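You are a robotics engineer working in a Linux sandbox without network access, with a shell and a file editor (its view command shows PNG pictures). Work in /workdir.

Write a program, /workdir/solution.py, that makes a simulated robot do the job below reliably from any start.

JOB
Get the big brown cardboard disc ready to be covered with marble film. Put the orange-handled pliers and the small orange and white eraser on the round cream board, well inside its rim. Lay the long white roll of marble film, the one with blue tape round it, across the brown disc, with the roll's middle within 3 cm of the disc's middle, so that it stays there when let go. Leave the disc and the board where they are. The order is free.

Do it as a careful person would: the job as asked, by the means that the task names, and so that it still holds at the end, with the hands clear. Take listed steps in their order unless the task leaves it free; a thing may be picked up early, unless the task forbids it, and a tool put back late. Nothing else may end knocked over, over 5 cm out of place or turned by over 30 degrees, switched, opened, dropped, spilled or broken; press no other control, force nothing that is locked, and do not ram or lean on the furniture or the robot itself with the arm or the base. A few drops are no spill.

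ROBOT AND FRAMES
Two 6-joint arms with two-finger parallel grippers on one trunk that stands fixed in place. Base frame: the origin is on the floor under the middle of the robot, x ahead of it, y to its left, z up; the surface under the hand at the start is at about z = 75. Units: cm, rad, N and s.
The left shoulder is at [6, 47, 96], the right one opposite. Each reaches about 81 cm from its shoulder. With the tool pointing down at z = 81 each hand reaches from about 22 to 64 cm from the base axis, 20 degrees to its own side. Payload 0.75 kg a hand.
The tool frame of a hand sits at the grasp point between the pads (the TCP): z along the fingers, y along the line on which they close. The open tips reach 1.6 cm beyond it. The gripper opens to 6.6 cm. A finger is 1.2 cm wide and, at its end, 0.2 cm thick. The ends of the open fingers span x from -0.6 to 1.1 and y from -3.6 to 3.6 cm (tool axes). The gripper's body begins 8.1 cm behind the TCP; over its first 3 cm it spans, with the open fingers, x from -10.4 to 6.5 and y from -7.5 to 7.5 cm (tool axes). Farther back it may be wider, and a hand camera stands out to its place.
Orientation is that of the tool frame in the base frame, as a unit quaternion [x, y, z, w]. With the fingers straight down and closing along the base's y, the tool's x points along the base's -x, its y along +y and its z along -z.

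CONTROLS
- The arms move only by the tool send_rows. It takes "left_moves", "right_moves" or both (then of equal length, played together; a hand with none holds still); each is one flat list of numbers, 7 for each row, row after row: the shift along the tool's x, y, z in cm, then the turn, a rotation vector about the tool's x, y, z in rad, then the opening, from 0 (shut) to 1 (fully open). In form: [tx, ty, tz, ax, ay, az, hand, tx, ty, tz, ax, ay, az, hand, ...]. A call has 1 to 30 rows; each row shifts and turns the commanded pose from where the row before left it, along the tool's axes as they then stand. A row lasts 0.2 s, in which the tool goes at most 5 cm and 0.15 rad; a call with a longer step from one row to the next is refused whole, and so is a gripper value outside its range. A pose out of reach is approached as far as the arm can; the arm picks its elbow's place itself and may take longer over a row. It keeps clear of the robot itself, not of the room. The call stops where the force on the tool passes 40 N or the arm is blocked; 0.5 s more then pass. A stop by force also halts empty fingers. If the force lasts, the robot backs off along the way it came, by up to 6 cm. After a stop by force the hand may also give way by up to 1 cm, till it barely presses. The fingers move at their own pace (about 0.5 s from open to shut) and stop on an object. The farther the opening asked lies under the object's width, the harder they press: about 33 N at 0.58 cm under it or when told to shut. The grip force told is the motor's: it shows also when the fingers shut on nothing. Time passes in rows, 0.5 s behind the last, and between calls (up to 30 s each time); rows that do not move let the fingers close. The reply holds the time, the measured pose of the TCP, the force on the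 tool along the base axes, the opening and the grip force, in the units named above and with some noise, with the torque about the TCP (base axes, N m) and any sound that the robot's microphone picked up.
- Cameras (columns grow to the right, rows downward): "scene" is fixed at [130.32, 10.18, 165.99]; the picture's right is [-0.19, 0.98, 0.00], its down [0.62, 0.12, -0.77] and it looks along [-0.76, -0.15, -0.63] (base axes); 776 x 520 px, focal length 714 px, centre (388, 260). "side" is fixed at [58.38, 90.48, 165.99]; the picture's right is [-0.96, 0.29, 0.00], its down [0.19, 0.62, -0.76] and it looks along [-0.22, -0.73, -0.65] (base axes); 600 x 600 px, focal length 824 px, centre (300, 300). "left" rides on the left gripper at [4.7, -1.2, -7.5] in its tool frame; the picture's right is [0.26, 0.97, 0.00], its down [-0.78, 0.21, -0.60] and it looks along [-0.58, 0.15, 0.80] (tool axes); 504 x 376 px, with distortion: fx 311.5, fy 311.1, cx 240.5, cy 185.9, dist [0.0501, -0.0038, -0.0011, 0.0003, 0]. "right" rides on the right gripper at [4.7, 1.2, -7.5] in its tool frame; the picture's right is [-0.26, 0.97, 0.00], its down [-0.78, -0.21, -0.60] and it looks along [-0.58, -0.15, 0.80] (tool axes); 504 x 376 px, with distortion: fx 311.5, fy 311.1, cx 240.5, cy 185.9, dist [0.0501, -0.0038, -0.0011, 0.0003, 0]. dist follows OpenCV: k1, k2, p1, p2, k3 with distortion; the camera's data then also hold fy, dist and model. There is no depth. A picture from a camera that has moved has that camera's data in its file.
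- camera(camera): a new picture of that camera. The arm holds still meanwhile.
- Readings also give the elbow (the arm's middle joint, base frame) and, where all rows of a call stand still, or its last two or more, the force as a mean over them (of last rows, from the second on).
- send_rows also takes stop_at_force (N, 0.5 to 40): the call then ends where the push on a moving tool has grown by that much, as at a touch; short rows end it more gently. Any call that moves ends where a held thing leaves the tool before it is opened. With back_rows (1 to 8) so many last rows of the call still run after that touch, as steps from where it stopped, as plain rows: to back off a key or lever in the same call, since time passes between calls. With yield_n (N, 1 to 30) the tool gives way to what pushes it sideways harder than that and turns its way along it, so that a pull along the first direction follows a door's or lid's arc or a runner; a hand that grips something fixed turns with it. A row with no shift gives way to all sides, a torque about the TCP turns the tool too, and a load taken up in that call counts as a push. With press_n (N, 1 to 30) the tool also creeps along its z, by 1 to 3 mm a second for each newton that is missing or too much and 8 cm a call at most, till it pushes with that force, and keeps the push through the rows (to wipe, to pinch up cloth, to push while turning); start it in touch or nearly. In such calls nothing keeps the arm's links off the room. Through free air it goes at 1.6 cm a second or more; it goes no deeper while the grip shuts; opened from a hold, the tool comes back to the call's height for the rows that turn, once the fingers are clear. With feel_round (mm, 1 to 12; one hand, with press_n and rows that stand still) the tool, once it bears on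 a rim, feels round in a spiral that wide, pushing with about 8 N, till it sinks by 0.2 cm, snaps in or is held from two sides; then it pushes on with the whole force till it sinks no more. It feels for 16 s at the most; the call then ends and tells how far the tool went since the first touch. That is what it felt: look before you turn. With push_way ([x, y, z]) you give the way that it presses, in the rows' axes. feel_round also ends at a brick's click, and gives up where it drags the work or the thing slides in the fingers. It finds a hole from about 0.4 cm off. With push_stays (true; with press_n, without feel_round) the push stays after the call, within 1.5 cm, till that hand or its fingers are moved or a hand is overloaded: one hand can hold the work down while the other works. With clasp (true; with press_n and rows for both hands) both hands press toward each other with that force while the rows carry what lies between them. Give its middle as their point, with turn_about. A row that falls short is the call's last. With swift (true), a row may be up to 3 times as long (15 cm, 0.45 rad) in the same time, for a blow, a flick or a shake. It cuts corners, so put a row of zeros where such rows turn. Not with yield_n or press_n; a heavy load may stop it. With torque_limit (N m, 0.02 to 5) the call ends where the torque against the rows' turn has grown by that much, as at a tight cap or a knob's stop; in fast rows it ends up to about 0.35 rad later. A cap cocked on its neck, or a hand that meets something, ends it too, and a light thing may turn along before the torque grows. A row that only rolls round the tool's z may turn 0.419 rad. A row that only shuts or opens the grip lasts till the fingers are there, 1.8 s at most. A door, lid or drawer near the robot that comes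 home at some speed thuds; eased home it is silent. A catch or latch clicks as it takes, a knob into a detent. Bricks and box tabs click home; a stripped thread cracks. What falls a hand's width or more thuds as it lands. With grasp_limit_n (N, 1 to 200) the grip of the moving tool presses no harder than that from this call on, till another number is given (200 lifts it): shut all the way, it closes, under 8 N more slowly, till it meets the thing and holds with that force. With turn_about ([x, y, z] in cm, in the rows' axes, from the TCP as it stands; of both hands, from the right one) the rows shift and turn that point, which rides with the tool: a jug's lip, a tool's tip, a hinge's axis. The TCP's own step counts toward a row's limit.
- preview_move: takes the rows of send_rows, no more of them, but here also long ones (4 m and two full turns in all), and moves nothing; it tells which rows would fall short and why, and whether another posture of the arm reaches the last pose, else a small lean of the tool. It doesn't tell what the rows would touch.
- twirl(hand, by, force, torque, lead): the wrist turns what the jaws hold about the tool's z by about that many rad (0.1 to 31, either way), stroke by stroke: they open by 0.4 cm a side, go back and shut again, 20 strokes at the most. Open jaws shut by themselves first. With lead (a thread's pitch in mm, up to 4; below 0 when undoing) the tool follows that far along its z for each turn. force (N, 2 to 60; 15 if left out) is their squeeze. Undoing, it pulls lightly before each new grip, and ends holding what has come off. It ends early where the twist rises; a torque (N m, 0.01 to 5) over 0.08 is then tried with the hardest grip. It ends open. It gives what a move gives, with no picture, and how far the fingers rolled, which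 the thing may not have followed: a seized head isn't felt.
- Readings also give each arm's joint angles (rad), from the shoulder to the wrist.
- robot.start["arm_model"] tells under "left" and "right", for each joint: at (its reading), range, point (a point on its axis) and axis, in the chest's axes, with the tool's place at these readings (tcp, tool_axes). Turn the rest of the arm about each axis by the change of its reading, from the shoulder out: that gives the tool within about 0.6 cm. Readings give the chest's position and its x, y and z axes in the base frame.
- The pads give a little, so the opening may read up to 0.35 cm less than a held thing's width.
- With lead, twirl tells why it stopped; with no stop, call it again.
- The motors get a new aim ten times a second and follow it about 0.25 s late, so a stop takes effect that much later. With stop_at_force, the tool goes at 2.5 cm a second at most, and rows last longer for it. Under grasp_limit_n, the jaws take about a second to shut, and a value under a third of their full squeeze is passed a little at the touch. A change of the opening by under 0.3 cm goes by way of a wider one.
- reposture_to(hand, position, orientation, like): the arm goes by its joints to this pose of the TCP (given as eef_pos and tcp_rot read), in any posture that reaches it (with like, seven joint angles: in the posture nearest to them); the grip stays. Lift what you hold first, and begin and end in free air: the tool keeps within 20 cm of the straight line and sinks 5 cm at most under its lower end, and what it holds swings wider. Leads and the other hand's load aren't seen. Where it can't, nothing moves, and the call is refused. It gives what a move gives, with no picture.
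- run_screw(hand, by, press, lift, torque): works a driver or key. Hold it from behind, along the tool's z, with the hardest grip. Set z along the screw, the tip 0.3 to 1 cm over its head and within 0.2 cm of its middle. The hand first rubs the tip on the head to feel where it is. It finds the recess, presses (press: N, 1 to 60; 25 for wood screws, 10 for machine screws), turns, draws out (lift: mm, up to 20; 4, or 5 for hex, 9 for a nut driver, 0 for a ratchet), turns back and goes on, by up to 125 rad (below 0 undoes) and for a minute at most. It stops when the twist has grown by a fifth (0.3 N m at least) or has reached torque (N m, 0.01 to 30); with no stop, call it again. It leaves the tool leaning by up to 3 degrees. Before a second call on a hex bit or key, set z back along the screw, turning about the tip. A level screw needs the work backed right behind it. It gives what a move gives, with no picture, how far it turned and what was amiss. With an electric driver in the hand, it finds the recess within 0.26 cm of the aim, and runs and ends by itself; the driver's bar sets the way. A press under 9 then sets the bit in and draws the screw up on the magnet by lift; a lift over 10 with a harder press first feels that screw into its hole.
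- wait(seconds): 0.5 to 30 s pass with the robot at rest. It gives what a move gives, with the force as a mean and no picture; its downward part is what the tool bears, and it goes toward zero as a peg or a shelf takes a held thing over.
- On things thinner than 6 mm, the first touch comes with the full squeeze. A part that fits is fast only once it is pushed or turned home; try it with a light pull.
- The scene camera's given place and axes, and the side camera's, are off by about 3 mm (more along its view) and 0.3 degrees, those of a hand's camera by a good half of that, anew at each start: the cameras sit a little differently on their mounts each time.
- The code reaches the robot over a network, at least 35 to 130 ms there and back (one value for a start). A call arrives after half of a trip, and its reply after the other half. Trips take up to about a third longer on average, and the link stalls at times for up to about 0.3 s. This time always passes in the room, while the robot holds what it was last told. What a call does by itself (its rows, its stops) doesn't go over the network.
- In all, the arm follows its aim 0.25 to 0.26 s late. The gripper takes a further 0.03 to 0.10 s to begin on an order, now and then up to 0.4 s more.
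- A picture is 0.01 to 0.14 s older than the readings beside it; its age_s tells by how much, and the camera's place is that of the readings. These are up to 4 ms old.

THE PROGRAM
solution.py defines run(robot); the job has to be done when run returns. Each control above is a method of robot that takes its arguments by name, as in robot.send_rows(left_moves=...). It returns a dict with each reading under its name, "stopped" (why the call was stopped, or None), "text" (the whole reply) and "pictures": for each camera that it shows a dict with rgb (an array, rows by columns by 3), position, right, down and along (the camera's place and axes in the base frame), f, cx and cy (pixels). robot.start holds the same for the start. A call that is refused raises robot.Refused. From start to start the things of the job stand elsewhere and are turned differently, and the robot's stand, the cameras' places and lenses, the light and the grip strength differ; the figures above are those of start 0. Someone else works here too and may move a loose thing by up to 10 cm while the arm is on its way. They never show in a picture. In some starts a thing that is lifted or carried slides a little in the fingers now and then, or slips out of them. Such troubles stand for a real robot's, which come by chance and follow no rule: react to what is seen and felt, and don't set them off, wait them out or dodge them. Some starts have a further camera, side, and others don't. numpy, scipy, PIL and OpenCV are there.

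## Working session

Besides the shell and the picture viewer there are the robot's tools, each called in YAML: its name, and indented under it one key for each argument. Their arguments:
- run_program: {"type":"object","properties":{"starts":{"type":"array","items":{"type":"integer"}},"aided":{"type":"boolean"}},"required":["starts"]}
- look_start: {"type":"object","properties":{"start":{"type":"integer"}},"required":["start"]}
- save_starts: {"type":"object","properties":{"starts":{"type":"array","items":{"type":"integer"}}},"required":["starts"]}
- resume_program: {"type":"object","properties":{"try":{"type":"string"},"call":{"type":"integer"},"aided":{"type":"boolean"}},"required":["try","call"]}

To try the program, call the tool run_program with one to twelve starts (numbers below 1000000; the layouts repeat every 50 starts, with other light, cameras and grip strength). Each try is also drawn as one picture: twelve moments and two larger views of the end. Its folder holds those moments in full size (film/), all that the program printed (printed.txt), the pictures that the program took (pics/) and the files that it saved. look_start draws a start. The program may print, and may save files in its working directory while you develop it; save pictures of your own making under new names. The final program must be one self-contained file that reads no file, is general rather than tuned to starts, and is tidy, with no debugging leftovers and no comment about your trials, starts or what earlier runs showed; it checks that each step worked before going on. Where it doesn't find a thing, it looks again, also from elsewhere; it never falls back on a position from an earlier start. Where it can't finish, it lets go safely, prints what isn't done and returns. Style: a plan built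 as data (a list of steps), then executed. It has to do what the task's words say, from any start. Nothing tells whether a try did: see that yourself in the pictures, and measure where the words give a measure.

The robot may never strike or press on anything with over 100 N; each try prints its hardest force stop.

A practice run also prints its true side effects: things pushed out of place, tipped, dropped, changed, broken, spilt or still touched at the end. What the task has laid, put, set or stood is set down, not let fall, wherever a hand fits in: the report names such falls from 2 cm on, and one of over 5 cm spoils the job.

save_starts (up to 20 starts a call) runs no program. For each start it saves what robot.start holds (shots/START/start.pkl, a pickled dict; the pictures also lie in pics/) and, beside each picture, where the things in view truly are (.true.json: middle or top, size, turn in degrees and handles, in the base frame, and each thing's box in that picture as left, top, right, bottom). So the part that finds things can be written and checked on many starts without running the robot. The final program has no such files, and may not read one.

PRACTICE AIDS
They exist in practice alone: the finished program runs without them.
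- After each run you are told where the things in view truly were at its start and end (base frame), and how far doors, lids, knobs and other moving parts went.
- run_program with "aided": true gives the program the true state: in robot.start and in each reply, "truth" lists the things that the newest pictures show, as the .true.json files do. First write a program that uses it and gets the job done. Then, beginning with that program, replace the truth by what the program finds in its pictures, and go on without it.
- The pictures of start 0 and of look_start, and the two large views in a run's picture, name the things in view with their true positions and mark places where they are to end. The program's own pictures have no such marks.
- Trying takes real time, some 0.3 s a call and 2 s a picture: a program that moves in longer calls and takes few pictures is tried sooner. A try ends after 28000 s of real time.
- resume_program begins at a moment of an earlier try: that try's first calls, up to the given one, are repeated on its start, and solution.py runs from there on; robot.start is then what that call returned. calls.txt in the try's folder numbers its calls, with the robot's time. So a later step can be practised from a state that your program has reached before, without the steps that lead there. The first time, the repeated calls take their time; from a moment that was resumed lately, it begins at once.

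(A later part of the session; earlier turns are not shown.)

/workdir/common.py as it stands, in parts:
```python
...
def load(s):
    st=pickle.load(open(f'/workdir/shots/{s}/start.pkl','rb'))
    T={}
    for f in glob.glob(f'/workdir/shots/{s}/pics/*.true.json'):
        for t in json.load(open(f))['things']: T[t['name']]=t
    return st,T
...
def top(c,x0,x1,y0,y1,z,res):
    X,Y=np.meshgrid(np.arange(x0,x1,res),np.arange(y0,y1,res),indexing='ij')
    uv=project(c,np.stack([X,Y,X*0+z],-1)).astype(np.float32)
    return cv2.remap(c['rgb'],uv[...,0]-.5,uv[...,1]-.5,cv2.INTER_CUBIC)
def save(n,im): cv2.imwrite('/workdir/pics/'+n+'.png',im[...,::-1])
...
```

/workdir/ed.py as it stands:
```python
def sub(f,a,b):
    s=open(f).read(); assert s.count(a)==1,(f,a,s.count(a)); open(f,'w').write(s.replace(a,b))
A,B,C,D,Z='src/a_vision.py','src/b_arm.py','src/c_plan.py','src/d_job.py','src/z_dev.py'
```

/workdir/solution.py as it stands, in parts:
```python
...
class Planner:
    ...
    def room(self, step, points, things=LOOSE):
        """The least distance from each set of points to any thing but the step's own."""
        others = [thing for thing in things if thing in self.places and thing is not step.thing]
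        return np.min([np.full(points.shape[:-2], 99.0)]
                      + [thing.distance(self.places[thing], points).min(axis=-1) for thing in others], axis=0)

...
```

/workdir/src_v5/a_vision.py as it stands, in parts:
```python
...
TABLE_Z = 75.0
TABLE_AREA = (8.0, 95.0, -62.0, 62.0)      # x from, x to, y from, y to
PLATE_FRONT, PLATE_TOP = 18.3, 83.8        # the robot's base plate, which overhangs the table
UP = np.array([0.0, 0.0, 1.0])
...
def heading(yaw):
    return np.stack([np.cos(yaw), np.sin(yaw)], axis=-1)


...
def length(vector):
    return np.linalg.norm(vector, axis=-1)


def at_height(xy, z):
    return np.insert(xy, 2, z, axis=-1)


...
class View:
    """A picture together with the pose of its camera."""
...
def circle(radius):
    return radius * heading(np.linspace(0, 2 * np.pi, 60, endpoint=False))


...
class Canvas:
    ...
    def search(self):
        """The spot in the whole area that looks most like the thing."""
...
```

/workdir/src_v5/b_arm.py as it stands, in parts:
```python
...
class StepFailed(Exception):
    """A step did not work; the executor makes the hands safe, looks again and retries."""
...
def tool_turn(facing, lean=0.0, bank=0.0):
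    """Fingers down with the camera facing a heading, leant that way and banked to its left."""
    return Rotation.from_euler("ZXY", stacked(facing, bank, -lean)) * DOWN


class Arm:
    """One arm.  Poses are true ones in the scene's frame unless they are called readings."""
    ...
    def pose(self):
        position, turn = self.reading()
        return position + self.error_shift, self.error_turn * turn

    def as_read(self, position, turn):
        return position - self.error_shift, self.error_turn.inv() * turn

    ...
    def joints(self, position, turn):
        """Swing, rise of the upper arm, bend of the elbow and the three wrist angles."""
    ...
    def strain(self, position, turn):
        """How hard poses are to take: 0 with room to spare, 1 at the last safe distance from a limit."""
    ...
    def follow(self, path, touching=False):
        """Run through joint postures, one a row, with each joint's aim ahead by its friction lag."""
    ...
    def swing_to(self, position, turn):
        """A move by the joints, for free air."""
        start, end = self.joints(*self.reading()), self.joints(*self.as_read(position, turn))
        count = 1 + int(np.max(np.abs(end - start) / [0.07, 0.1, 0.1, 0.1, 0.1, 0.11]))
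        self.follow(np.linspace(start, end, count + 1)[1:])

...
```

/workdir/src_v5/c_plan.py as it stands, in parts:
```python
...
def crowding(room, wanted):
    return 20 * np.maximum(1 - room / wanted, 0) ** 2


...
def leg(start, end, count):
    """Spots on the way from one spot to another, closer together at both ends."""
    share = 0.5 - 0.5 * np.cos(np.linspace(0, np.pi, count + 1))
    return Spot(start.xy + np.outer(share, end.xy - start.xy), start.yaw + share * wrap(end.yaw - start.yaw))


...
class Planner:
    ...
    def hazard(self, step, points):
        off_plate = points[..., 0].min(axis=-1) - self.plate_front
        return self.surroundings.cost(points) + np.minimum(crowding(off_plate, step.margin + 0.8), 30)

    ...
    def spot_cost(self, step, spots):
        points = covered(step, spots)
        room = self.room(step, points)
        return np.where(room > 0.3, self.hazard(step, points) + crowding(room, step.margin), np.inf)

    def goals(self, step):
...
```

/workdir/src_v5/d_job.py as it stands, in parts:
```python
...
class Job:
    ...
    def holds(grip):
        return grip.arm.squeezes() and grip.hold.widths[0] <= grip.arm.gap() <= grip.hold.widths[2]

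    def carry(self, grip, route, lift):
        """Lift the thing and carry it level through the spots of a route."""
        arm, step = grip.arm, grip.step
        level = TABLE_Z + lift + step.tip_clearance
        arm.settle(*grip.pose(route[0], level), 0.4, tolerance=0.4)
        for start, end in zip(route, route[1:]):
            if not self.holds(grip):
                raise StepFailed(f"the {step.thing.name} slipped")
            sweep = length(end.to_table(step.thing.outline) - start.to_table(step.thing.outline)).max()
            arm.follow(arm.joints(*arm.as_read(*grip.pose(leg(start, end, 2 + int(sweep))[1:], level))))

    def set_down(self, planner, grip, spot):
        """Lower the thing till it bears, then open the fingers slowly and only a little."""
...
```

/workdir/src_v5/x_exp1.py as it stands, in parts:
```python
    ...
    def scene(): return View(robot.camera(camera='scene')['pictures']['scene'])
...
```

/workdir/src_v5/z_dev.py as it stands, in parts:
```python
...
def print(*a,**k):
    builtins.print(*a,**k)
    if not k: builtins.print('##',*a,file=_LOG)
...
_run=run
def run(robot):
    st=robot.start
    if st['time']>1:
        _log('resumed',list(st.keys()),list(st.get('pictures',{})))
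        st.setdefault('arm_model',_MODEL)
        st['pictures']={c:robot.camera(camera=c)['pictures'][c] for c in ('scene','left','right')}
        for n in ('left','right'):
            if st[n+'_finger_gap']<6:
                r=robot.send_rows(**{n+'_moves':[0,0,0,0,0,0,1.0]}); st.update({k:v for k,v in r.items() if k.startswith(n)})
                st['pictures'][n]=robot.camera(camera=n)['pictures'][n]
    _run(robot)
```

```bash
cd /workdir && cat src/b_arm.py; ls runs/022_start102/pics | head -40; cat common.py; cat t_plan.py
```

```text
# ---------------------------------------------------------------- the arms

class StepFailed(Exception):
    """A step did not work; the executor makes the hands safe, looks again and retries."""


FULL_GAP = 6.6
DOWN = Rotation.from_quat([0, 1, 0, 0])
WRIST_TO_TOOL = Rotation.from_matrix([[0, 0, 1], [0, 1, 0], [-1, 0, 0]])
FRICTION_LAG = np.radians([0.1, 0.95, 0.5, 0.15, 0.25, 0.2])   # how far a moving joint trails its aim
HAND_CORNERS = ([(x, y, -8.1) for x in (-9.0, 6.5) for y in (-5.5, 5.5)]
                + [(0, y, z) for y, z in ((-7.5, -8.1), (7.5, -8.1), (-5, -4), (5, -4))])


def stacked(*columns):
    return np.stack(np.broadcast_arrays(*columns), axis=-1)


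def tool_turn(facing, lean=0.0, bank=0.0):
    """Fingers down with the camera facing a heading, leant that way and banked to its left."""
    return Rotation.from_euler("ZXY", stacked(facing, bank, -lean)) * DOWN


class Arm:
    """One arm.  Poses are true ones in the scene's frame unless they are called readings."""

    def __init__(self, robot, name):
        self.robot, self.name, self.reply = robot, name, robot.start
        model = robot.start["arm_model"][name]
        points = np.array(model["point"])
        upper = points[3] - points[1]
        self.shoulder = points[1] + robot.start["chest position"]
        self.upper, self.fore = length(upper), length(points[5] - points[3])
        self.hand = length(model["tcp"] - points[5])
        self.lowest_rise = np.arcsin(upper[2] / self.upper) + model["at"][1] - model["range"][1][1]
        self.error_turn, self.error_shift = Rotation.identity(), np.zeros(3)
        self.lag, self.opening = FRICTION_LAG, 1.0
        self.fingers = View(robot.start["pictures"][name]).black
        self.restart()

    def restart(self):
        """Take the measured pose as the commanded one."""
        self.aim = self.reading()
        self.posture = self.joints(*self.aim)
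        self.way, self.sag = np.zeros(6), np.zeros(6)

    def reading(self):
        return (np.array(self.reply[self.name + "_eef_pos"], float),
                Rotation.from_quat(self.reply[self.name + "_tcp_rot"]))

    def pose(self):
        position, turn = self.reading()
        return position + self.error_shift, self.error_turn * turn

    def as_read(self, position, turn):
        return position - self.error_shift, self.error_turn.inv() * turn

    def gap(self):
        return self.reply[self.name + "_finger_gap"]

    def squeezes(self):
        return self.gap() > self.opening * FULL_GAP + 0.35

    def wrist(self, position, turn):
        return position - self.hand * turn.apply(UP) - self.shoulder

    def joints(self, position, turn):
        """Swing, rise of the upper arm, bend of the elbow and the three wrist angles."""
        wrist = self.wrist(position, turn)
        span = np.clip(length(wrist), 5.0, self.upper + self.fore - 1e-3)
        rise = (np.arcsin(wrist[..., 2] / length(wrist))
                + np.arccos((self.upper ** 2 + span ** 2 - self.fore ** 2) / (2 * self.upper * span)))
        bend = np.arccos((span ** 2 - self.upper ** 2 - self.fore ** 2) / (2 * self.upper * self.fore))
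        forearm = Rotation.from_euler("ZY", stacked(bearing(wrist), bend - rise))
        return np.hstack([stacked(bearing(wrist), rise, bend),
                          (forearm.inv() * turn * WRIST_TO_TOOL.inv()).as_euler("XYX")])

    def place_of(self, joints):
        swing, rise, bend = joints[:3]
        upper = Rotation.from_euler("ZY", [swing, -rise])
        forearm = Rotation.from_euler("ZY", [swing, bend - rise])
        turn = forearm * Rotation.from_euler("XYX", joints[3:]) * WRIST_TO_TOOL
        return (self.shoulder + upper.apply([self.upper, 0, 0]) + forearm.apply([self.fore, 0, 0])
                + self.hand * turn.apply(UP)), turn

    def stretch(self, position, turn):
        """From 0 with the elbow well bent to 1 as near to full stretch as is safe."""
        return (length(self.wrist(*self.as_read(position, turn))) + 8.0 - self.upper - self.fore) / 5.0

    def strain(self, position, turn):
        """How hard poses are to take: 0 with room to spare, 1 at the last safe distance from a limit."""
        reading = self.as_read(position, turn)
        joints = self.joints(*reading)
        corners = np.array([reading[0] + turn.apply(corner) for corner in HAND_CORNERS])
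        off_plate = np.maximum(corners[..., 0] - PLATE_FRONT, corners[..., 2] - PLATE_TOP).min(axis=0)
        return np.max([self.stretch(position, turn),
                       (self.lowest_rise + 0.25 - joints[..., 1]) / 0.2,
                       (np.abs(joints[..., 5]) - 2.3) / 0.5,
                       (2.0 - off_plate) / 1.5], axis=0).clip(0)

    def send(self, rows):
        for first in range(0, len(rows), 30):
            flat = [float(value) for row in rows[first:first + 30] for value in row]
            try:
                self.reply = self.robot.send_rows(**{self.name + "_moves": flat})
            except self.robot.Refused as refusal:
                self.restart()
                raise StepFailed(f"a move of the {self.name} arm was refused: {refusal}")
            if self.reply["stopped"]:
                self.restart()
                raise StepFailed(f"the {self.name} arm was stopped: {self.reply['stopped']}")

    def follow(self, path, touching=False):
        """Run through joint postures, one a row, with each joint's aim ahead by its friction lag."""
        rows, old_way = [], self.way
        mark = self.posture if touching else self.joints(*self.reading())
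        for joints in path:
            moved = np.abs(joints - mark) > 0.0015
            self.way = np.where(moved, np.sign(joints - mark), self.way)
            mark = np.where(moved, joints, mark)
            position, turn = self.place_of(joints + self.sag + self.way * self.lag)
            shift, spin = position - self.aim[0], (self.aim[1].inv() * turn).as_rotvec()
            parts = 1 + int(max(length(shift) / 4.8, length(spin) / 0.145))
            for part in range(parts):
                axes = self.aim[1] * Rotation.from_rotvec(spin * part / parts)
                rows.append([*axes.inv().apply(shift / parts), *(spin / parts), self.opening])
            self.aim, self.posture = (position, turn), joints
        self.send(rows)
        if not touching:
            miss = wrap(self.posture - self.joints(*self.reading()))
            lead = self.sag + self.way * self.lag + miss
            self.lag = np.clip(self.lag + 0.3 * miss * self.way * (self.way * old_way < 0),
                               0.6 * FRICTION_LAG, 1.5 * FRICTION_LAG)
            self.sag = np.clip(lead - self.way * self.lag, -0.07, 0.07)

    def move(self, position, turn, speed=1.5, touching=False):
        """A straight move, at so many cm a row."""
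        start, start_turn = self.place_of(self.posture) if touching else self.reading()
        end, end_turn = self.as_read(position, turn)
        spin = (start_turn.inv() * end_turn).as_rotvec()
        count = 1 + int(max(length(end - start), 25 * length(spin)) / speed)
        share = np.arange(1, count + 1)[:, None] / count
        self.follow(self.joints(start + (end - start) * share,
                                start_turn * Rotation.from_rotvec(spin * share)), touching)

    def rise(self, height, speed):
        position, turn = self.pose()
        self.move(position + height * UP, turn, speed)

    def ease_up(self, height):
        """Come just clear of a surface that the hand bears on; a small rise is apt to stick or to jump."""
        position, turn = self.pose()
        for _ in range(6):
            self.move(position + height * UP, turn)
            if 0.5 * height < self.pose()[0][2] - position[2] < height + 0.25:
                break

    def settle(self, position, turn, speed=1.5, tolerance=0.25):
        """Move, and correct what is left till the hand is there."""
        for _ in range(3):
            self.move(position, turn, speed)
            here, here_turn = self.pose()
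            if length(here - position) < tolerance and (here_turn.inv() * turn).magnitude() < 0.02:
                break

    def swing_to(self, position, turn):
        """A move by the joints, for free air."""
        start, end = self.joints(*self.reading()), self.joints(*self.as_read(position, turn))
        count = 1 + int(np.max(np.abs(end - start) / [0.07, 0.1, 0.1, 0.1, 0.1, 0.11]))
        self.follow(np.linspace(start, end, count + 1)[1:])

    def touch_down(self, position, turn, start):
        """Sink in small steps till the hand bears on something; tells how far above the aim that was.

        Friction alone can raise the force or hold the hand back, but not both at once.
        """
        least = np.full(2, np.inf)
        for height in np.arange(start, -1.6, -0.25):
            self.move(position + height * UP, turn, touching=height < start)
            above = self.pose()[0][2] - position[2]
            felt = np.array([above - height, self.reply[self.name + "_ft_force"][2]])
            least = np.minimum(least, felt)
            behind, push = felt - least
            if behind > 0.2 and push > 3.0 and behind * push > 2.0:
                break
        return above

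    def set_gap(self, gap, rows=1):
        """Open or shut the fingers, evenly over so many rows."""
        start, self.opening = self.gap() / FULL_GAP, float(np.clip(gap / FULL_GAP, 0, 1))
        self.send([[0] * 6 + [v] for v in np.linspace(start, self.opening, rows + 1)[1:].clip(0, 1)])

    def placed(self, picture):
        """A picture from the hand's camera, with the camera where it truly is."""
        view, tcp = View(picture, self.fingers), self.reading()[0]
        view.axes = self.error_turn.as_matrix() @ view.axes
        view.position = tcp + self.error_turn.apply(view.position - tcp) + self.error_shift
        return view

    def look(self):
        return self.placed(self.robot.camera(camera=self.name)["pictures"][self.name])

    def calibrate(self, view, pattern, doubt_shift=0.3):
        """Renew the hand's true pose from the marble in its view, if there is enough of it."""
        fix = register(view, pattern, self.pose()[0], 0.05, doubt_shift)
        if fix:
            self.error_turn, self.error_shift = fix[0] * self.error_turn, self.error_shift + fix[1]
        return view

    def park(self):
        """Rise, then tuck the hand away over the robot's own base, out of the cameras' sight."""
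        position, turn = self.pose()
        if position[2] < TABLE_Z + 11:
            self.rise(3.0, 0.6)
            self.move(position + 5.0 * UP - 7.0 * turn.apply(UP), turn)
        inward = -np.sign(self.shoulder[1]) * np.radians(85)
        place = at_height(self.shoulder[:2] + 25 * heading(inward), TABLE_Z + 29)
        if length(position - place) > 4:
            self.swing_to(place, tool_turn(inward))
000_left.json
000_left.png
000_right.json
000_right.png
000_scene.json
000_scene.png
000_side.json
000_side.png
004_scene.json
004_scene.png
005_side.json
005_side.png
008_right.json
008_right.png
014_right.json
014_right.png
019_right.json
019_right.png
022_right.json
022_right.png
065_scene.json
065_scene.png
066_side.json
066_side.png
070_right.json
070_right.png
073_right.json
073_right.png
076_right.json
076_right.png
118_scene.json
118_scene.png
119_side.json
119_side.png
123_left.json
123_left.png
125_left.json
125_left.png
128_left.json
128_left.png
import pickle, json, glob, numpy as np, os, cv2
def load(s):
    st=pickle.load(open(f'/workdir/shots/{s}/start.pkl','rb'))
    T={}
    for f in glob.glob(f'/workdir/shots/{s}/pics/*.true.json'):
        for t in json.load(open(f))['things']: T[t['name']]=t
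    return st,T
def project(c,P):
    d=np.asarray(P,float)-c['position']
    z=d@c['along']; x=d@c['right']/z; y=d@c['down']/z
    if 'dist' in c:
        k1,k2,p1,p2,k3=c['dist']; r=x*x+y*y; g=1+k1*r+k2*r*r+k3*r**3
        x,y=x*g+2*p1*x*y+p2*(r+2*x*x), y*g+p1*(r+2*y*y)+2*p2*x*y
    return np.stack([c['cx']+c['f']*x,c['cy']+c.get('fy',c['f'])*y],-1)
def top(c,x0,x1,y0,y1,z,res):
    X,Y=np.meshgrid(np.arange(x0,x1,res),np.arange(y0,y1,res),indexing='ij')
    uv=project(c,np.stack([X,Y,X*0+z],-1)).astype(np.float32)
    return cv2.remap(c['rgb'],uv[...,0]-.5,uv[...,1]-.5,cv2.INTER_CUBIC)
def save(n,im): cv2.imwrite('/workdir/pics/'+n+'.png',im[...,::-1])
def loadpic(path):
    c=json.load(open(path.replace('.png','.json')))
    for k in ('position','right','down','along','dist'):
        if k in c: c[k]=np.array(c[k],float)
    c['rgb']=cv2.imread(path)[...,::-1].copy()
    return c
import sys,time
exec(''.join(open('src/'+f).read() for f in ('a_vision.py','b_arm.py','c_plan.py')))
from common import load,save
from multiprocessing import Pool
class Rb: pass
def one(s):
    st,T=load(s); rb=Rb(); rb.start=st
    arms=[Arm(rb,'left'),Arm(rb,'right')]
    rng=np.random.default_rng(s)
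    for a in arms: a.error_turn=Rotation.from_rotvec(rng.normal(0,0.04,3))
    v=View(st['pictures']['scene']); P={}
    for group in (LOOSE,MATS):
        for t in group: P[t]=locate(t,v,0.4)
        for t in group: v.leave_out(t,P[t])
    hz=Surroundings([v],P); out='%2d '%s; t0=time.time()
    im=np.clip(v.top(TABLE_AREA,0.25,75)[0]*200,0,255).astype(np.uint8)
    im[cv2.resize(hz.hazard,im.shape[1::-1])>19]=(255,120,120)
    def draw(t,sp,c): cv2.polylines(im,[np.int32((sp.to_table(t.outline)-TABLE_AREA[::2])[:,::-1]*4)],True,c,1)
    for i,step in enumerate(PLAN):
        for k in range(4):
            pl=Planner(arms,{q:all_grips(q,arms) for q in PLAN},P,hz)
            try: tr=pl.plan(step,PLAN[i:],k)
            except StepFailed as e: out+=' FAIL'; break
            if tr is None: out+=' NONE'; break
            g=tr.grip; P[step.thing]=tr.route[-1]
            d=length(P[step.thing].xy-P[step.onto].xy)
            out+='| %s%s%s l%2.0f%s%s t%.0f h%.1f '%(step.thing.name[0],g.arm.name[0].upper(),'f' if g.flip else '',np.degrees(g.lean),' b%.0f/%.0f'%tuple(np.degrees([banking(pl.pose(g,q)[1]) for q in tr.route[:2]])) if step.max_bank else '',' a%d'%g.hold.along if g.drags else '',np.degrees(abs(wrap(tr.route[-1].yaw-tr.route[0].yaw))),tr.lift)
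            draw(step.thing,tr.route[1],(255,255,0))
            if d<=step.aim_within+.01: out+='d%.1f '%d; draw(step.thing,tr.route[2],(0,160,0)); break
            draw(step.thing,tr.route[2],(255,0,255))
    cv2.putText(im,str(s),(5,20),0,0.7,(0,255,0),2)
    return out+'%.0fs'%(time.time()-t0),im[:290,40:440]
if __name__=='__main__':
    S=list(range(int(sys.argv[1]),int(sys.argv[2])))
    with Pool(2) as p: R=p.map(one,S)
    for o,_ in R: print(o)
    ims=[i for _,i in R]
    for k in range(0,len(ims)-19,20): save('plan%d'%(k//20),np.vstack([np.hstack(ims[k+i:k+i+4]) for i in range(0,20,4)]))
```

```bash
cd /workdir && grep -n -E "survey|plan|##|carried" runs/022_start102/log.txt; python3 -c "
import cv2,numpy as np
a=cv2.imread('runs/022_start102/hazard1.png');b=cv2.imread('runs/022_start102/hazard3.png');c=cv2.imread('runs/022_start102/over0.png')
cv2.imwrite('pics/h102.png',cv2.resize(np.hstack([a,b,c]),None,fx=1.4,fy=1.4,interpolation=cv2.INTER_NEAREST));print(a.shape)"
```

```text
4:survey pliers (31.1, -20.2) at 91 deg m0.96 | eraser (35.7, -14.5) at 84 deg m0.85 | brown d (31.0, -20.0) at 0 deg m0.93 | cream b (26.6, 13.1) at 0 deg m0.91 | film ro (58.1, -4.5) at 90 deg m0.84
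5:plan right along -0.2 flip 0 lean 18 bank 0 lift 3.7 (31.1, -20.2) at 91 deg (30.6, -4.7) at 91 deg (30.0, 10.7) at 60 deg
6:## pliers onto the cream board: right hand, from (31.1, -20.2) at 91 deg to (30.0, 10.7) at 60 deg
34:  carried err [-0.05 -0.17 -0.4 ] [ -9.  -24.    0.8] 5.91
51:survey pliers (28.6, 11.0) at 56 deg m0.95 | eraser (35.4, -14.3) at 92 deg m0.97 | brown d (31.1, -19.8) at 0 deg m0.95 | cream b (26.9, 13.1) at 0 deg m0.91 | film ro (58.2, -4.5) at 90 deg m0.84
52:plan right along 0.0 flip 0 lean 25 bank 0 lift 2.7 (35.4, -14.3) at 92 deg (32.2, -2.0) at 92 deg (36.9, 9.7) at 72 deg
53:## eraser onto the cream board: right hand, from (35.4, -14.3) at 92 deg to (36.9, 9.7) at 72 deg
80:  carried err [-0.14 -0.06 -0.38] [-12.6 -21.3   2.8] 2.12
97:survey pliers (28.6, 11.0) at 56 deg m0.98 | brown d (31.1, -19.7) at 0 deg m0.94 | cream b (26.9, 13.0) at 0 deg m0.86 | eraser (36.3, 10.3) at 73 deg m0.99 | film ro (58.1, -4.4) at 90 deg m0.84
98:plan left along 0.0 flip 180 lean 0 bank 0 lift 3.7 (36.3, 10.3) at 73 deg (30.2, 13.5) at 66 deg (24.2, 16.8) at 60 deg
99:## eraser onto the cream board: left hand, from (36.3, 10.3) at 73 deg to (24.2, 16.8) at 60 deg
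127:  carried err [ 0.12 -0.03 -0.02] [  9.  -12.2  -6.1] 2.11
144:survey pliers (28.6, 10.9) at 57 deg m0.98 | eraser (24.1, 16.4) at 65 deg m0.96 | brown d (31.0, -19.8) at 0 deg m0.95 | cream b (27.0, 12.9) at 0 deg m0.85 | film ro (58.2, -4.4) at 90 deg m0.84
145:plan right along 0.0 flip 0 lean 29 bank 15 lift 2.7 (58.2, -4.4) at 90 deg (46.6, -15.6) at 53 deg (31.0, -19.8) at 16 deg
146:## film roll onto the brown disc: right hand, from (58.2, -4.4) at 90 deg to (31.0, -19.8) at 16 deg
179:  carried err [1.36 0.9  1.87] [27.5 16.5 -7.8] 5.0
188:survey pliers (28.6, 11.0) at 56 deg m0.97 | eraser (24.1, 16.4) at 66 deg m0.96 | brown d (31.1, -19.7) at 0 deg m0.75 | cream b (26.9, 13.1) at 0 deg m0.88 | film ro (33.6, -14.7) at 49 deg m0.80
189:plan right along 0.0 flip 0 lean 29 bank 0 lift 2.7 (33.6, -14.7) at 49 deg (36.0, -19.0) at 96 deg (31.1, -19.7) at 96 deg
190:## film roll onto the brown disc: right hand, from (33.6, -14.7) at 49 deg to (31.1, -19.7) at 96 deg
219:  carried err [ 0.09 -0.    0.26] [ 12.9   5.3 -11.1] 4.14
233:survey pliers (28.6, 10.9) at 56 deg m0.98 | eraser (24.1, 16.4) at 66 deg m0.96 | brown d (31.1, -19.7) at 0 deg m0.67 | cream b (26.9, 13.1) at 0 deg m0.89 | film ro (29.9, -21.1) at 97 deg m0.85
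234:plan right along 0.0 flip 0 lean 0 bank 0 lift 2.7 (29.9, -21.1) at 97 deg (30.5, -20.4) at 88 deg (31.1, -19.7) at 88 deg
235:## film roll onto the brown disc: right hand, from (29.9, -21.1) at 97 deg to (31.1, -19.7) at 88 deg
263:  carried err [ 0.17 -0.04  0.12] [-10.6  -7.7   0.3] 3.93
281:survey pliers (28.6, 11.0) at 56 deg m0.98 | eraser (24.1, 16.3) at 66 deg m0.95 | brown d (31.2, -19.6) at 0 deg m0.68 | cream b (26.9, 13.1) at 0 deg m0.86 | film ro (31.0, -20.0) at 89 deg m0.85
282:survey pliers (28.5, 10.9) at 56 deg m0.98 | eraser (24.1, 16.3) at 68 deg m0.94 | brown d (31.2, -19.7) at 0 deg m0.69 | cream b (27.0, 13.0) at 0 deg m0.87 | film ro (30.9, -20.0) at 89 deg m0.84
283:## All steps are done.
(218, 310, 3)
```

View /workdir/pics/h102.png

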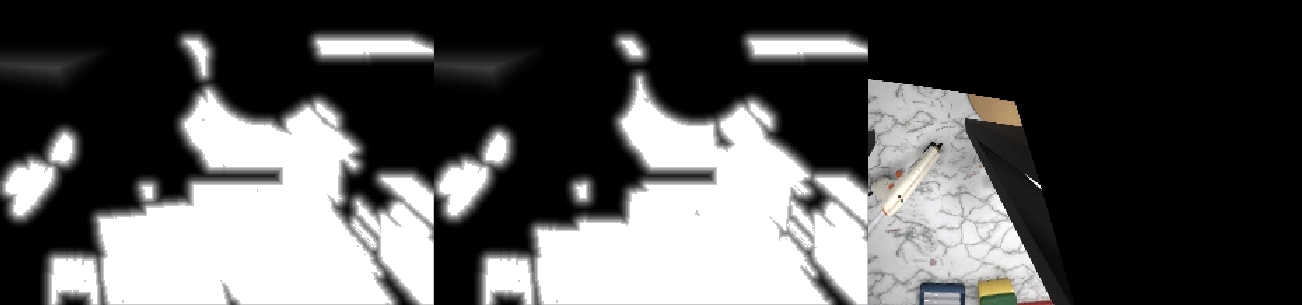

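View /workdir/runs/022_start102/pics/004_scene.png

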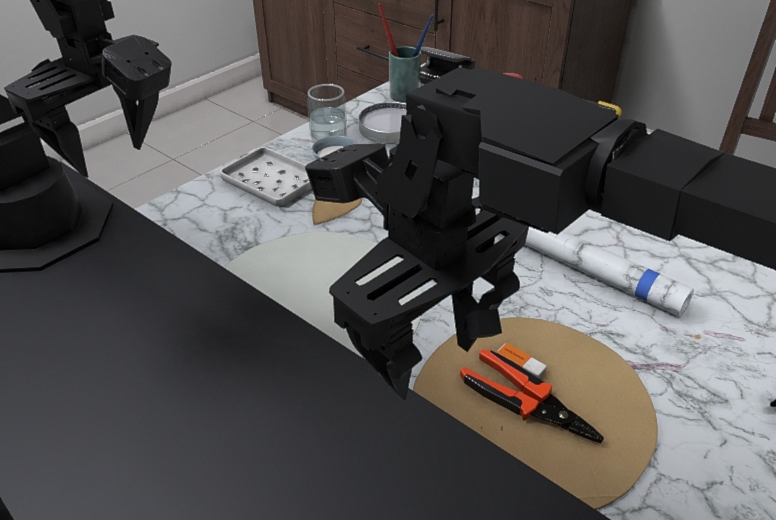

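```bash
cd /workdir && python3 - <<'E'
import glob,json,re,numpy as np,os
D={}
for f in glob.glob('runs/*/pics/000_scene.json')+glob.glob('shots/*/pics/*scene.json'):
    m=re.search(r'start(\d+)|shots/(\d+)',f); s=int(m.group(1) or m.group(2))
    c=json.load(open(f))
    if 'position' not in c: continue
    side=os.path.exists(f.replace('scene','side'))
    D[s]=(np.round(c['position']),np.round(c['along'],2),round(c['f']),side,f)
print(len(D))
for s in sorted(D,key=lambda s:D[s][0][0]): print(s,*D[s][:4])
E
```

```text
103
102 [-22. -44. 142.] [ 0.58  0.52 -0.63] 714 True
61 [  2. -34. 157.] [ 0.3   0.5  -0.81] 714 True
27 [ 25. -66. 133.] [ 0.12  0.8  -0.59] 684 True
75 [ 29.  71. 132.] [ 0.01 -0.84 -0.55] 659 True
114 [ 33.  63. 141.] [-0.07 -0.74 -0.67] 616 True
82 [ 35.  74. 133.] [-0.15 -0.81 -0.57] 661 True
29 [ 37. -68. 131.] [-0.13  0.81 -0.57] 650 True
85 [ 44. 104. 154.] [-0.14 -0.81 -0.57] 714 True
28 [ 51.  62. 137.] [-0.3  -0.71 -0.64] 599 True
68 [ 62.  63. 137.] [-0.32 -0.7  -0.64] 596 True
1 [ 63.  64. 136.] [-0.37 -0.72 -0.59] 655 True
19 [ 64.  58. 149.] [-0.34 -0.63 -0.7 ] 714 True
106 [ 64.  41. 154.] [-0.37 -0.44 -0.82] 534 True
39 [ 65.  43. 149.] [-0.4  -0.5  -0.77] 595 True
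38 [ 69.  44. 152.] [-0.43 -0.51 -0.75] 654 True
66 [ 70.  37. 156.] [-0.4  -0.42 -0.82] 571 True
108 [ 70. -30. 156.] [-0.4   0.39 -0.83] 514 True
2 [ 70.  33. 157.] [-0.39 -0.41 -0.82] 572 True
80 [ 72.  34. 155.] [-0.41 -0.42 -0.81] 655 True
83 [ 73.  52. 133.] [-0.55 -0.62 -0.55] 714 True
12 [ 74.  45. 140.] [-0.53 -0.55 -0.65] 714 True
6 [ 75.  42. 145.] [-0.49 -0.47 -0.73] 546 True
18 [ 75.  30. 156.] [-0.44 -0.32 -0.84] 518 True
11 [ 75. -37. 149.] [-0.45  0.46 -0.77] 525 True
79 [ 76.  -2. 156.] [-0.57  0.03 -0.82] 632 True
103 [ 76. -35. 156.] [-0.47  0.36 -0.81] 488 True
84 [ 78.  22. 157.] [-0.53 -0.21 -0.82] 547 True
3 [ 79.  31. 154.] [-0.53 -0.37 -0.76] 649 True
112 [ 79. -29. 154.] [-0.52  0.31 -0.79] 507 True
20 [ 79.  45. 152.] [-0.49 -0.49 -0.72] 698 True
15 [ 80.  44. 144.] [-0.55 -0.49 -0.67] 681 True
117 [ 81.  15. 158.] [-0.52 -0.24 -0.82] 582 True
118 [ 82. -51. 131.] [-0.53  0.61 -0.59] 621 True
36 [ 82.  21. 156.] [-0.51 -0.32 -0.79] 586 True
76 [ 83. -24. 154.] [-0.53  0.27 -0.8 ] 495 True
56 [ 83.  35. 144.] [-0.57 -0.41 -0.71] 558 True
5 [ 83.  23. 156.] [-0.54 -0.31 -0.78] 660 True
113 [ 83.  50. 136.] [-0.55 -0.62 -0.56] 714 True
116 [ 83.  13. 158.] [-0.53 -0.19 -0.83] 581 True
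130 [ 84. -58. 134.] [-0.52  0.59 -0.61] 580 True
55 [ 84.  25. 154.] [-0.56 -0.33 -0.76] 666 True
110 [ 84.  48. 191.] [-0.39 -0.4  -0.83] 714 True
101 [ 84.  -0. 160.] [-0.57 -0.06 -0.82] 593 True
31 [ 84. -46. 136.] [-0.57  0.53 -0.63] 582 True
58 [ 85.  45. 144.] [-0.54 -0.45 -0.71] 526 True
24 [ 85.  14. 152.] [-0.62 -0.27 -0.74] 705 True
7 [ 85.  27. 148.] [-0.59 -0.31 -0.75] 549 True
104 [ 85.  32. 149.] [-0.53 -0.43 -0.73] 607 True
111 [ 85.  60. 131.] [-0.55 -0.62 -0.55] 673 True
25 [ 85.  18. 153.] [-0.57 -0.26 -0.78] 615 True
37 [ 85. -39. 134.] [-0.59  0.52 -0.62] 589 True
13 [ 86.  87. 149.] [-0.44 -0.75 -0.5 ] 714 True
88 [ 86.  36. 145.] [-0.59 -0.44 -0.67] 662 True
73 [ 86.  22. 153.] [-0.55 -0.25 -0.8 ] 535 True
8 [ 86.  69. 176.] [-0.4  -0.49 -0.77] 714 True
17 [ 86.  21. 152.] [-0.57 -0.31 -0.76] 602 True
57 [ 88.  53. 180.] [-0.45 -0.42 -0.79] 714 True
115 [ 88.  -4. 152.] [-0.66  0.01 -0.75] 659 True
30 [ 88.  20. 151.] [-0.59 -0.3  -0.75] 666 True
54 [ 89. -34. 152.] [-0.53  0.33 -0.78] 504 True
52 [ 91.  25. 144.] [-0.65 -0.33 -0.68] 610 True
34 [ 91.  60. 177.] [-0.48 -0.45 -0.76] 714 True
119 [ 92.  37. 146.] [-0.6  -0.44 -0.67] 714 True
107 [ 93.  33. 137.] [-0.67 -0.39 -0.63] 592 True
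9 [ 93.  35. 139.] [-0.68 -0.42 -0.6 ] 714 True
26 [ 93.  -0. 148.] [-0.69 -0.06 -0.72] 659 True
14 [ 94.  21. 137.] [-0.73 -0.27 -0.63] 650 True
4 [ 95.  18. 148.] [-0.64 -0.31 -0.71] 605 True
105 [ 95. -48. 132.] [-0.65  0.49 -0.58] 594 True
78 [ 95.   1. 139.] [-0.76 -0.05 -0.65] 703 True
62 [ 95.   4. 141.] [-0.76 -0.17 -0.63] 714 True
33 [ 95.   5. 137.] [-0.79 -0.15 -0.6 ] 714 True
32 [ 95.  10. 134.] [-0.81 -0.06 -0.59] 714 True
63 [ 96.  21. 146.] [-0.66 -0.34 -0.67] 684 True
137 [ 96.   5. 143.] [-0.72  0.06 -0.69] 605 True
77 [ 96.  11. 144.] [-0.71 -0.12 -0.7 ] 627 True
10 [ 97. -15. 150.] [-0.67  0.12 -0.74] 578 True
64 [ 97.  26. 129.] [-0.76 -0.33 -0.55] 673 True
81 [ 98. -12. 143.] [-0.72  0.19 -0.67] 657 True
109 [ 98.  26. 137.] [-0.74 -0.34 -0.57] 714 True
100 [ 99.  13. 148.] [-0.69 -0.23 -0.69] 691 True
35 [ 99.   5. 133.] [-0.83 -0.03 -0.56] 714 True
122 [100. -12. 154.] [-0.64  0.03 -0.77] 525 True
71 [101.  33. 136.] [-0.72 -0.4  -0.57] 713 True
59 [102.  18. 134.] [-0.8  -0.26 -0.54] 714 True
86 [102.   1. 143.] [-0.74 -0.15 -0.65] 656 True
23 [104.  10. 137.] [-0.79 -0.08 -0.61] 680 True
60 [105.  13. 139.] [-0.75 -0.24 -0.61] 660 True
53 [105.  59. 164.] [-0.6  -0.49 -0.63] 714 True
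16 [105.  -0. 137.] [-0.8  -0.07 -0.59] 714 True
67 [107.   5. 132.] [-0.82 -0.18 -0.54] 714 True
69 [109.  67. 162.] [-0.57 -0.55 -0.61] 714 True
21 [109.  37. 179.] [-0.59 -0.32 -0.75] 714 True
89 [110. -61. 153.] [-0.63  0.51 -0.58] 714 True
50 [112. -18. 184.] [-0.61  0.09 -0.79] 714 True
70 [125.  46. 160.] [-0.7  -0.4  -0.59] 714 True
72 [126.  16. 175.] [-0.67 -0.2  -0.71] 714 True
65 [128. -12. 158.] [-0.8   0.08 -0.59] 714 True
0 [130.  10. 166.] [-0.76 -0.15 -0.63] 714 True
51 [130.  42. 148.] [-0.77 -0.38 -0.51] 714 True
87 [132.  12. 154.] [-0.83 -0.03 -0.56] 714 True
74 [134. -10. 151.] [-0.85 -0.01 -0.52] 714 True
22 [139. -10. 163.] [-0.78  0.01 -0.62] 714 True
```

```bash
cd /workdir && python3 - <<'E'
from ed import *
sub(A,'''PLATE_FRONT, PLATE_TOP =''','''TABLE_MIDDLE = (42.0, 0.0)                 # of the part that the hands reach
PLATE_FRONT, PLATE_TOP =''')
sub(B,'''        self.fingers = View(robot.start["pictures"][name]).black
''','''        self.fingers = View(robot.start["pictures"][name]).black
        self.parking = self.choose_parking(np.array(robot.start["pictures"]["scene"]["position"]))
''')
sub(B,'''    def park(self):
        """Rise, then tuck the hand away over the robot's own base, out of the cameras' sight."""
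''','''    def choose_parking(self, eye):
        """A pose over the robot's own base, or out to the side if that hides less of the table from an eye."""
        def clearance(pose):
            hand = pose[0] + np.outer((0, 8, 16), UP)
            hidden = eye + (hand - eye) * (eye[2] - TABLE_Z) / (eye[2] - hand[:, 2:])
            return min(length(hidden[:, :2] - TABLE_MIDDLE).min(), 45)

        return max([(at_height(self.shoulder[:2] + 25 * heading(facing), TABLE_Z + 29), tool_turn(facing))
                    for facing in -np.sign(self.shoulder[1]) * np.radians([85, -45])], key=clearance)

    def park(self):
        """Rise, then tuck the hand away, out of the scene camera's sight."""
''')
sub(B,'''        inward = -np.sign(self.shoulder[1]) * np.radians(85)
        place = at_height(self.shoulder[:2] + 25 * heading(inward), TABLE_Z + 29)
        if length(position - place) > 4:
            self.swing_to(place, tool_turn(inward))
''','''        if length(position - self.parking[0]) > 4:
            self.swing_to(*self.parking)
''')
sub(C,'''        return np.where(room > 0.3, self.hazard(step, points) + crowding(room, step.margin), np.inf)
''','''        fits = (room > 0.3) & (points[..., 0].min(axis=-1) > self.plate_front + 0.5)
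        return np.where(fits, self.hazard(step, points) + crowding(room, step.margin), np.inf)
''')
sub(D,'''    def carry(self, grip, route, lift):''','''    def check_hold(self, grip):
        if not self.holds(grip):
            raise StepFailed(f"the {grip.step.thing.name} slipped")

    def carry(self, grip, route, lift):''')
sub(D,'''        for start, end in zip(route, route[1:]):
            if not self.holds(grip):
                raise StepFailed(f"the {step.thing.name} slipped")
''','''        self.check_hold(grip)
        for start, end in zip(route, route[1:]):
''')
sub(D,'''            arm.follow(arm.joints(*arm.as_read(*grip.pose(leg(start, end, 2 + int(sweep))[1:], level))))
''','''            arm.follow(arm.joints(*arm.as_read(*grip.pose(leg(start, end, 2 + int(sweep))[1:], level))))
            self.check_hold(grip)
''')
E
./build.sh dev
python3 - <<'E'
import glob,json,re,numpy as np
exec(''.join(open('/workdir/src/'+f).read() for f in ('a_vision.py','b_arm.py')))
import sys; sys.path.insert(0,'/workdir')
from common import load
class Rb: pass
rb=Rb(); rb.start=load(0)[0]; arms=[Arm(rb,'left'),Arm(rb,'right')]
seen={}
for f in glob.glob('/workdir/runs/*/pics/000_scene.json')+glob.glob('/workdir/shots/*/pics/*scene.json'):
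    m=re.search(r'start(\d+)|shots/(\d+)',f); s=int(m.group(1) or m.group(2))
    c=json.load(open(f))
    if 'position' in c: seen[s]=np.array(c['position'])
for s,e in sorted(seen.items()):
    p=[a.choose_parking(e)[0] for a in arms]
    if max(abs(q[1]) for q in p)>40: print(s,e,p,[a.strain(*a.choose_parking(e)) for a in arms],[np.round(a.joints(*a.choose_parking(e)),2) for a in arms])
E
# how often would the last-leg check have fired?
grep -h "carried err" runs/02[0-2]*/log.txt | awk '{print $NF}' | sort -n | awk '{a[int($1*5)/5]++} END{for(k in a) print k,a[k]}' | sort -n
```

```text
1371 solution.py
61 [  2.18 -33.59 157.43] [array([  8.18889357,  22.09513255, 104.        ]), array([ 23.68766953, -64.67766953, 104.        ])] [np.float64(0.0), np.float64(0.0)] [array([-1.48,  1.73,  1.81, -0.  ,  1.5 ,  0.  ]), array([-0.79,  1.73,  1.81, -0.  ,  1.5 ,  0.  ])]
102 [-21.9  -43.84 141.88] [array([  8.18889357,  22.09513255, 104.        ]), array([ 23.68766953, -64.67766953, 104.        ])] [np.float64(0.0), np.float64(0.0)] [array([-1.48,  1.73,  1.81, -0.  ,  1.5 ,  0.  ]), array([-0.79,  1.73,  1.81, -0.  ,  1.5 ,  0.  ])]
2 30
3.8 1
4 38
5 1
5.8 31
```

```bash
cd /workdir && timeout 560 python3 t_plan.py 0 20
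```

```text
 0 | pR l10 t20 h3.7 | pL l 0 t4 h2.7 d2.8 | eR l25 t20 h2.7 | eL l 0 t7 h2.7 d4.6 | fR l29 b10/0 t6 h2.7 d0.0 19s
 1 | pR l25 t30 h3.7 d4.2 | eR l10 t0 h2.7 | eLf l18 t45 h3.7 d4.6 | fR l20 b3/0 a-18 t0 h2.7 | fR l29 b0/0 t2 h2.7 d0.0 15s
 2 | pR l25 t20 h3.7 | pL l 0 t5 h2.7 d3.5 | eR l18 t15 h3.7 d3.9 | fR l10 b0/0 a-18 t10 h2.7 | fR l20 b0/0 t8 h2.7 d0.0 20s
 3 | pR l25 t40 h3.7 | pLf l10 t5 h2.7 d4.2 | eLf l25 t31 h3.7 d4.6 | fR l29 b3/0 t2 h2.7 d0.0 16s
 4 | pR l25 t0 h3.7 d3.5 | eR l25 t15 h2.7 d4.6 | fR l29 b5/0 a-18 t10 h2.7 | fR l29 b0/0 t4 h3.7 d0.0 12s
 5 | pR l25 t0 h3.7 d4.2 | eR l25 t15 h2.7 d4.6 | fR l29 b2/0 t14 h2.7 d0.0 10s
 6 | pR l25 t30 h3.7 d3.5 | eLf l18 t46 h3.7 d4.6 | fLf l20 b0/0 a13 t0 h2.7 | fR l29 b0/0 t10 h2.7 d0.0 13s
 7 | pR l25 t20 h3.7 | pL l 0 t4 h2.7 d2.8 | eLf l25 t1 h2.7 d4.6 | fLf l29 b0/0 a13 t0 h2.7 | fR l29 b0/0 t14 h2.7 d0.0 20s
 8 | pLf l25 t14 h3.7 d2.8 | eLf l18 t2 h2.7 d4.6 | fLf l29 b8/0 a13 t10 h2.7 | fLf l29 b0/0 t24 h2.7 d0.0 18s
 9 | pR l25 t0 h3.7 | pL l 0 t45 h2.7 d2.8 | eLf l25 t45 h3.7 d4.6 | fR l29 b0/0 t14 h2.7 d0.0 17s
10 | pR l18 t31 h3.7 d4.2 | eR l10 t20 h2.7 | eL l 0 t10 h3.7 d3.9 | fR l20 b6/0 a-18 t0 h2.7 | fR l20 b0/0 t6 h2.7 d0.0 12s
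11 | pLf l25 t1 h3.7 d2.8 | eLf l25 t27 h2.7 d4.6 | fLf l20 b3/0 a13 t10 h2.7 | fLf l29 b0/0 t12 h2.7 d0.0 12s
12 | pR l25 t0 h3.7 | pLf l 0 t30 h2.7 d4.2 | eR l18 t15 h2.7 d4.6 | fR l20 b0/0 t18 h2.7 d0.0 16s
13 | pR l25 t1 h3.7 d4.2 | eR l25 t16 h2.7 d4.6 | fR l20 b0/0 a-8 t10 h2.7 | fR l29 b0/0 t8 h3.7 d0.0 12s
14 | pR l25 t1 h3.7 d3.5 | eR l18 t20 h2.7 | eL l 0 t6 h2.7 d4.6 | fLf l29 b5/0 t14 h2.7 d0.0 13s
15 | pLf l25 t15 h3.7 d2.8 | eLf l18 t15 h2.7 d4.6 | fR l29 b3/0 t18 h2.7 d0.0 13s
16 | pR l25 t0 h3.7 d4.2 | eR l25 t14 h2.7 d4.6 | fR l20 b3/0 a-18 t0 h2.7 | fR l29 b2/0 t14 h2.7 d0.0 13s
17 | pR l18 t14 h3.7 d2.8 | eR l25 t13 h2.7 d4.6 | fR l29 b1/0 a-13 t10 h2.7 | fR l20 b0/0 t8 h2.7 d0.0 12s
18 | pR l10 t0 h3.7 | pL l 0 t0 h2.7 d2.8 | eR l18 t0 h2.7 | eLf l 0 t0 h2.7 d4.6 | fR l29 b5/0 a-18 t10 h2.7 | fR l29 b5/0 t16 h2.7 d0.0 22s
19 | pR l18 t0 h3.7 | pLf l 0 t0 h2.7 d2.8 | eR l25 t20 h2.7 | eLf l 0 t4 h2.7 d4.6 | fR l29 b15/0 t10 h2.7 d0.0 15s
```

```bash
cd /workdir && grep -n "side" src/z_dev.py; python3 - <<'E'
import cv2,glob,numpy as np
fs=['shots/13/pics/000_scene.png','shots/8/pics/000_scene.png','shots/22/pics/000_scene.png','shots/27/pics/000_scene.png']
fs=[f if glob.glob(f) else glob.glob(f.replace('000_scene','*scene'))[0] for f in fs]
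I=[cv2.resize(cv2.imread(f),(700,470)) for f in fs]
cv2.imwrite('pics/room.png',np.vstack([np.hstack(I[:2]),np.hstack(I[2:])]))
E
python3 - <<'E'
import sys; sys.path.insert(0,'/workdir')
import os; os.chdir('/workdir')
from ed import *
sub(Z,'''    _run(robot)''','''    st['pictures'].pop('side',None)
    _run(robot)''')
E
./build.sh dev; tail -4 solution.py
```

```text
1372 solution.py
                r=robot.send_rows(**{n+'_moves':[0,0,0,0,0,0,1.0]}); st.update({k:v for k,v in r.items() if k.startswith(n)})
                st['pictures'][n]=robot.camera(camera=n)['pictures'][n]
    st['pictures'].pop('side',None)
    _run(robot)
```

View /workdir/pics/room.png

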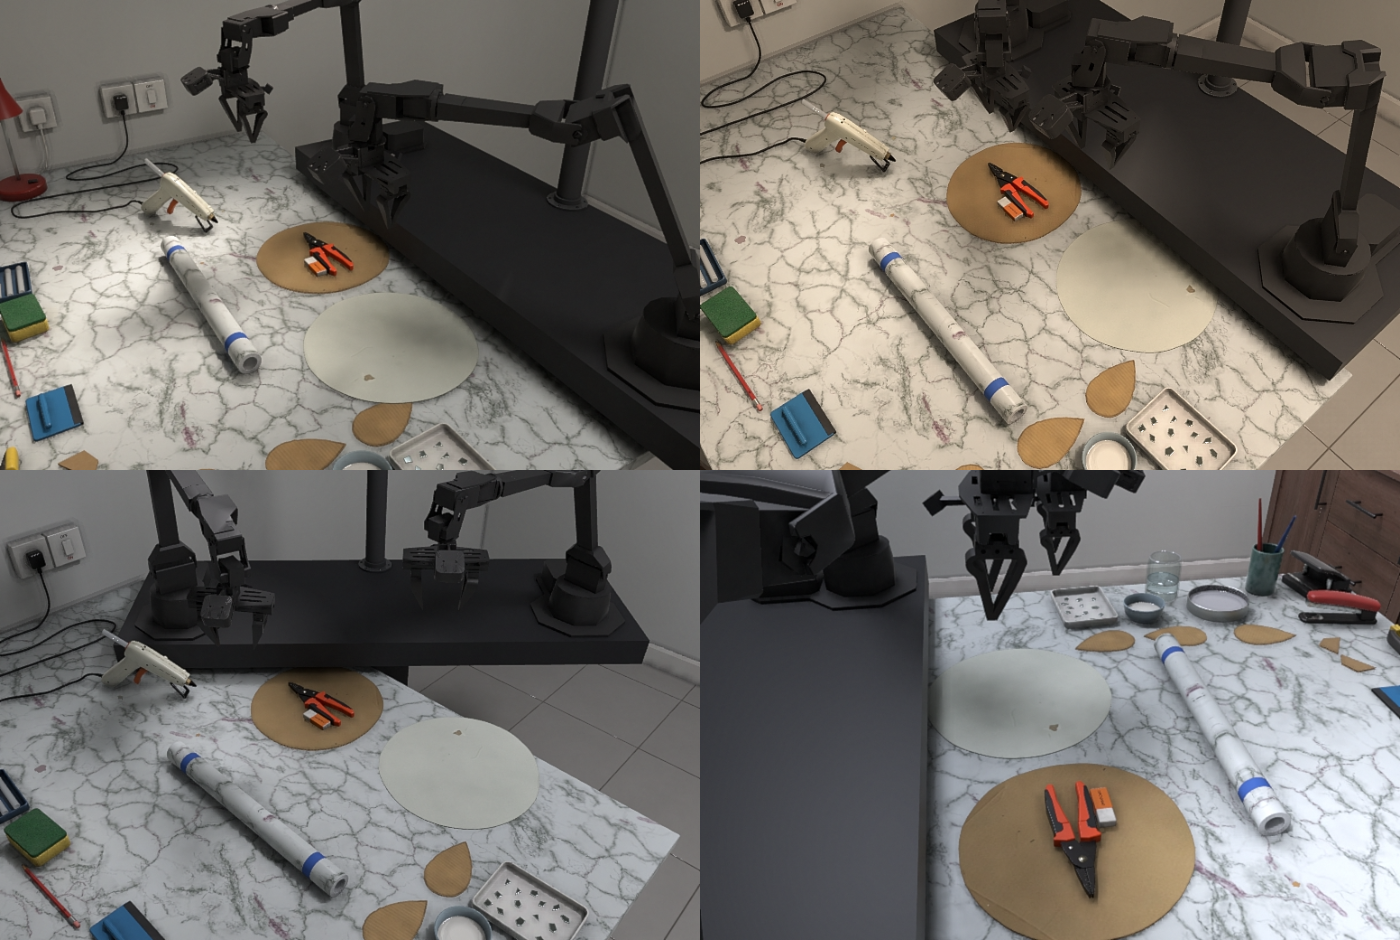

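```bash
cd /workdir && python3 - <<'E'
from common import *
ims=[]
for s in (22,13,8,0,21,34,9,12,20,19,28,1):
    st,T=load(s); c=st['pictures']['scene']
    im=top(c,0,70,-100,-30,75,0.2).copy()
    for y in range(-100,-30,10):
        cv2.line(im,(int((y+100)*5),0),(int((y+100)*5),349),(0,255,0) if y==-60 else (255,255,0),1); cv2.putText(im,str(y),(int((y+100)*5)+2,340),0,0.4,(255,0,0),1)
    cv2.circle(im,(int((100-64.7)*5),int(23.7*5)),5,(255,0,0),-1)
    cv2.putText(im,str(s),(5,20),0,0.7,(0,255,0),2); ims.append(im)
save('wall',np.vstack([np.hstack(ims[k:k+4]) for k in (0,4,8)]))
E
```

```text
(no output)
```

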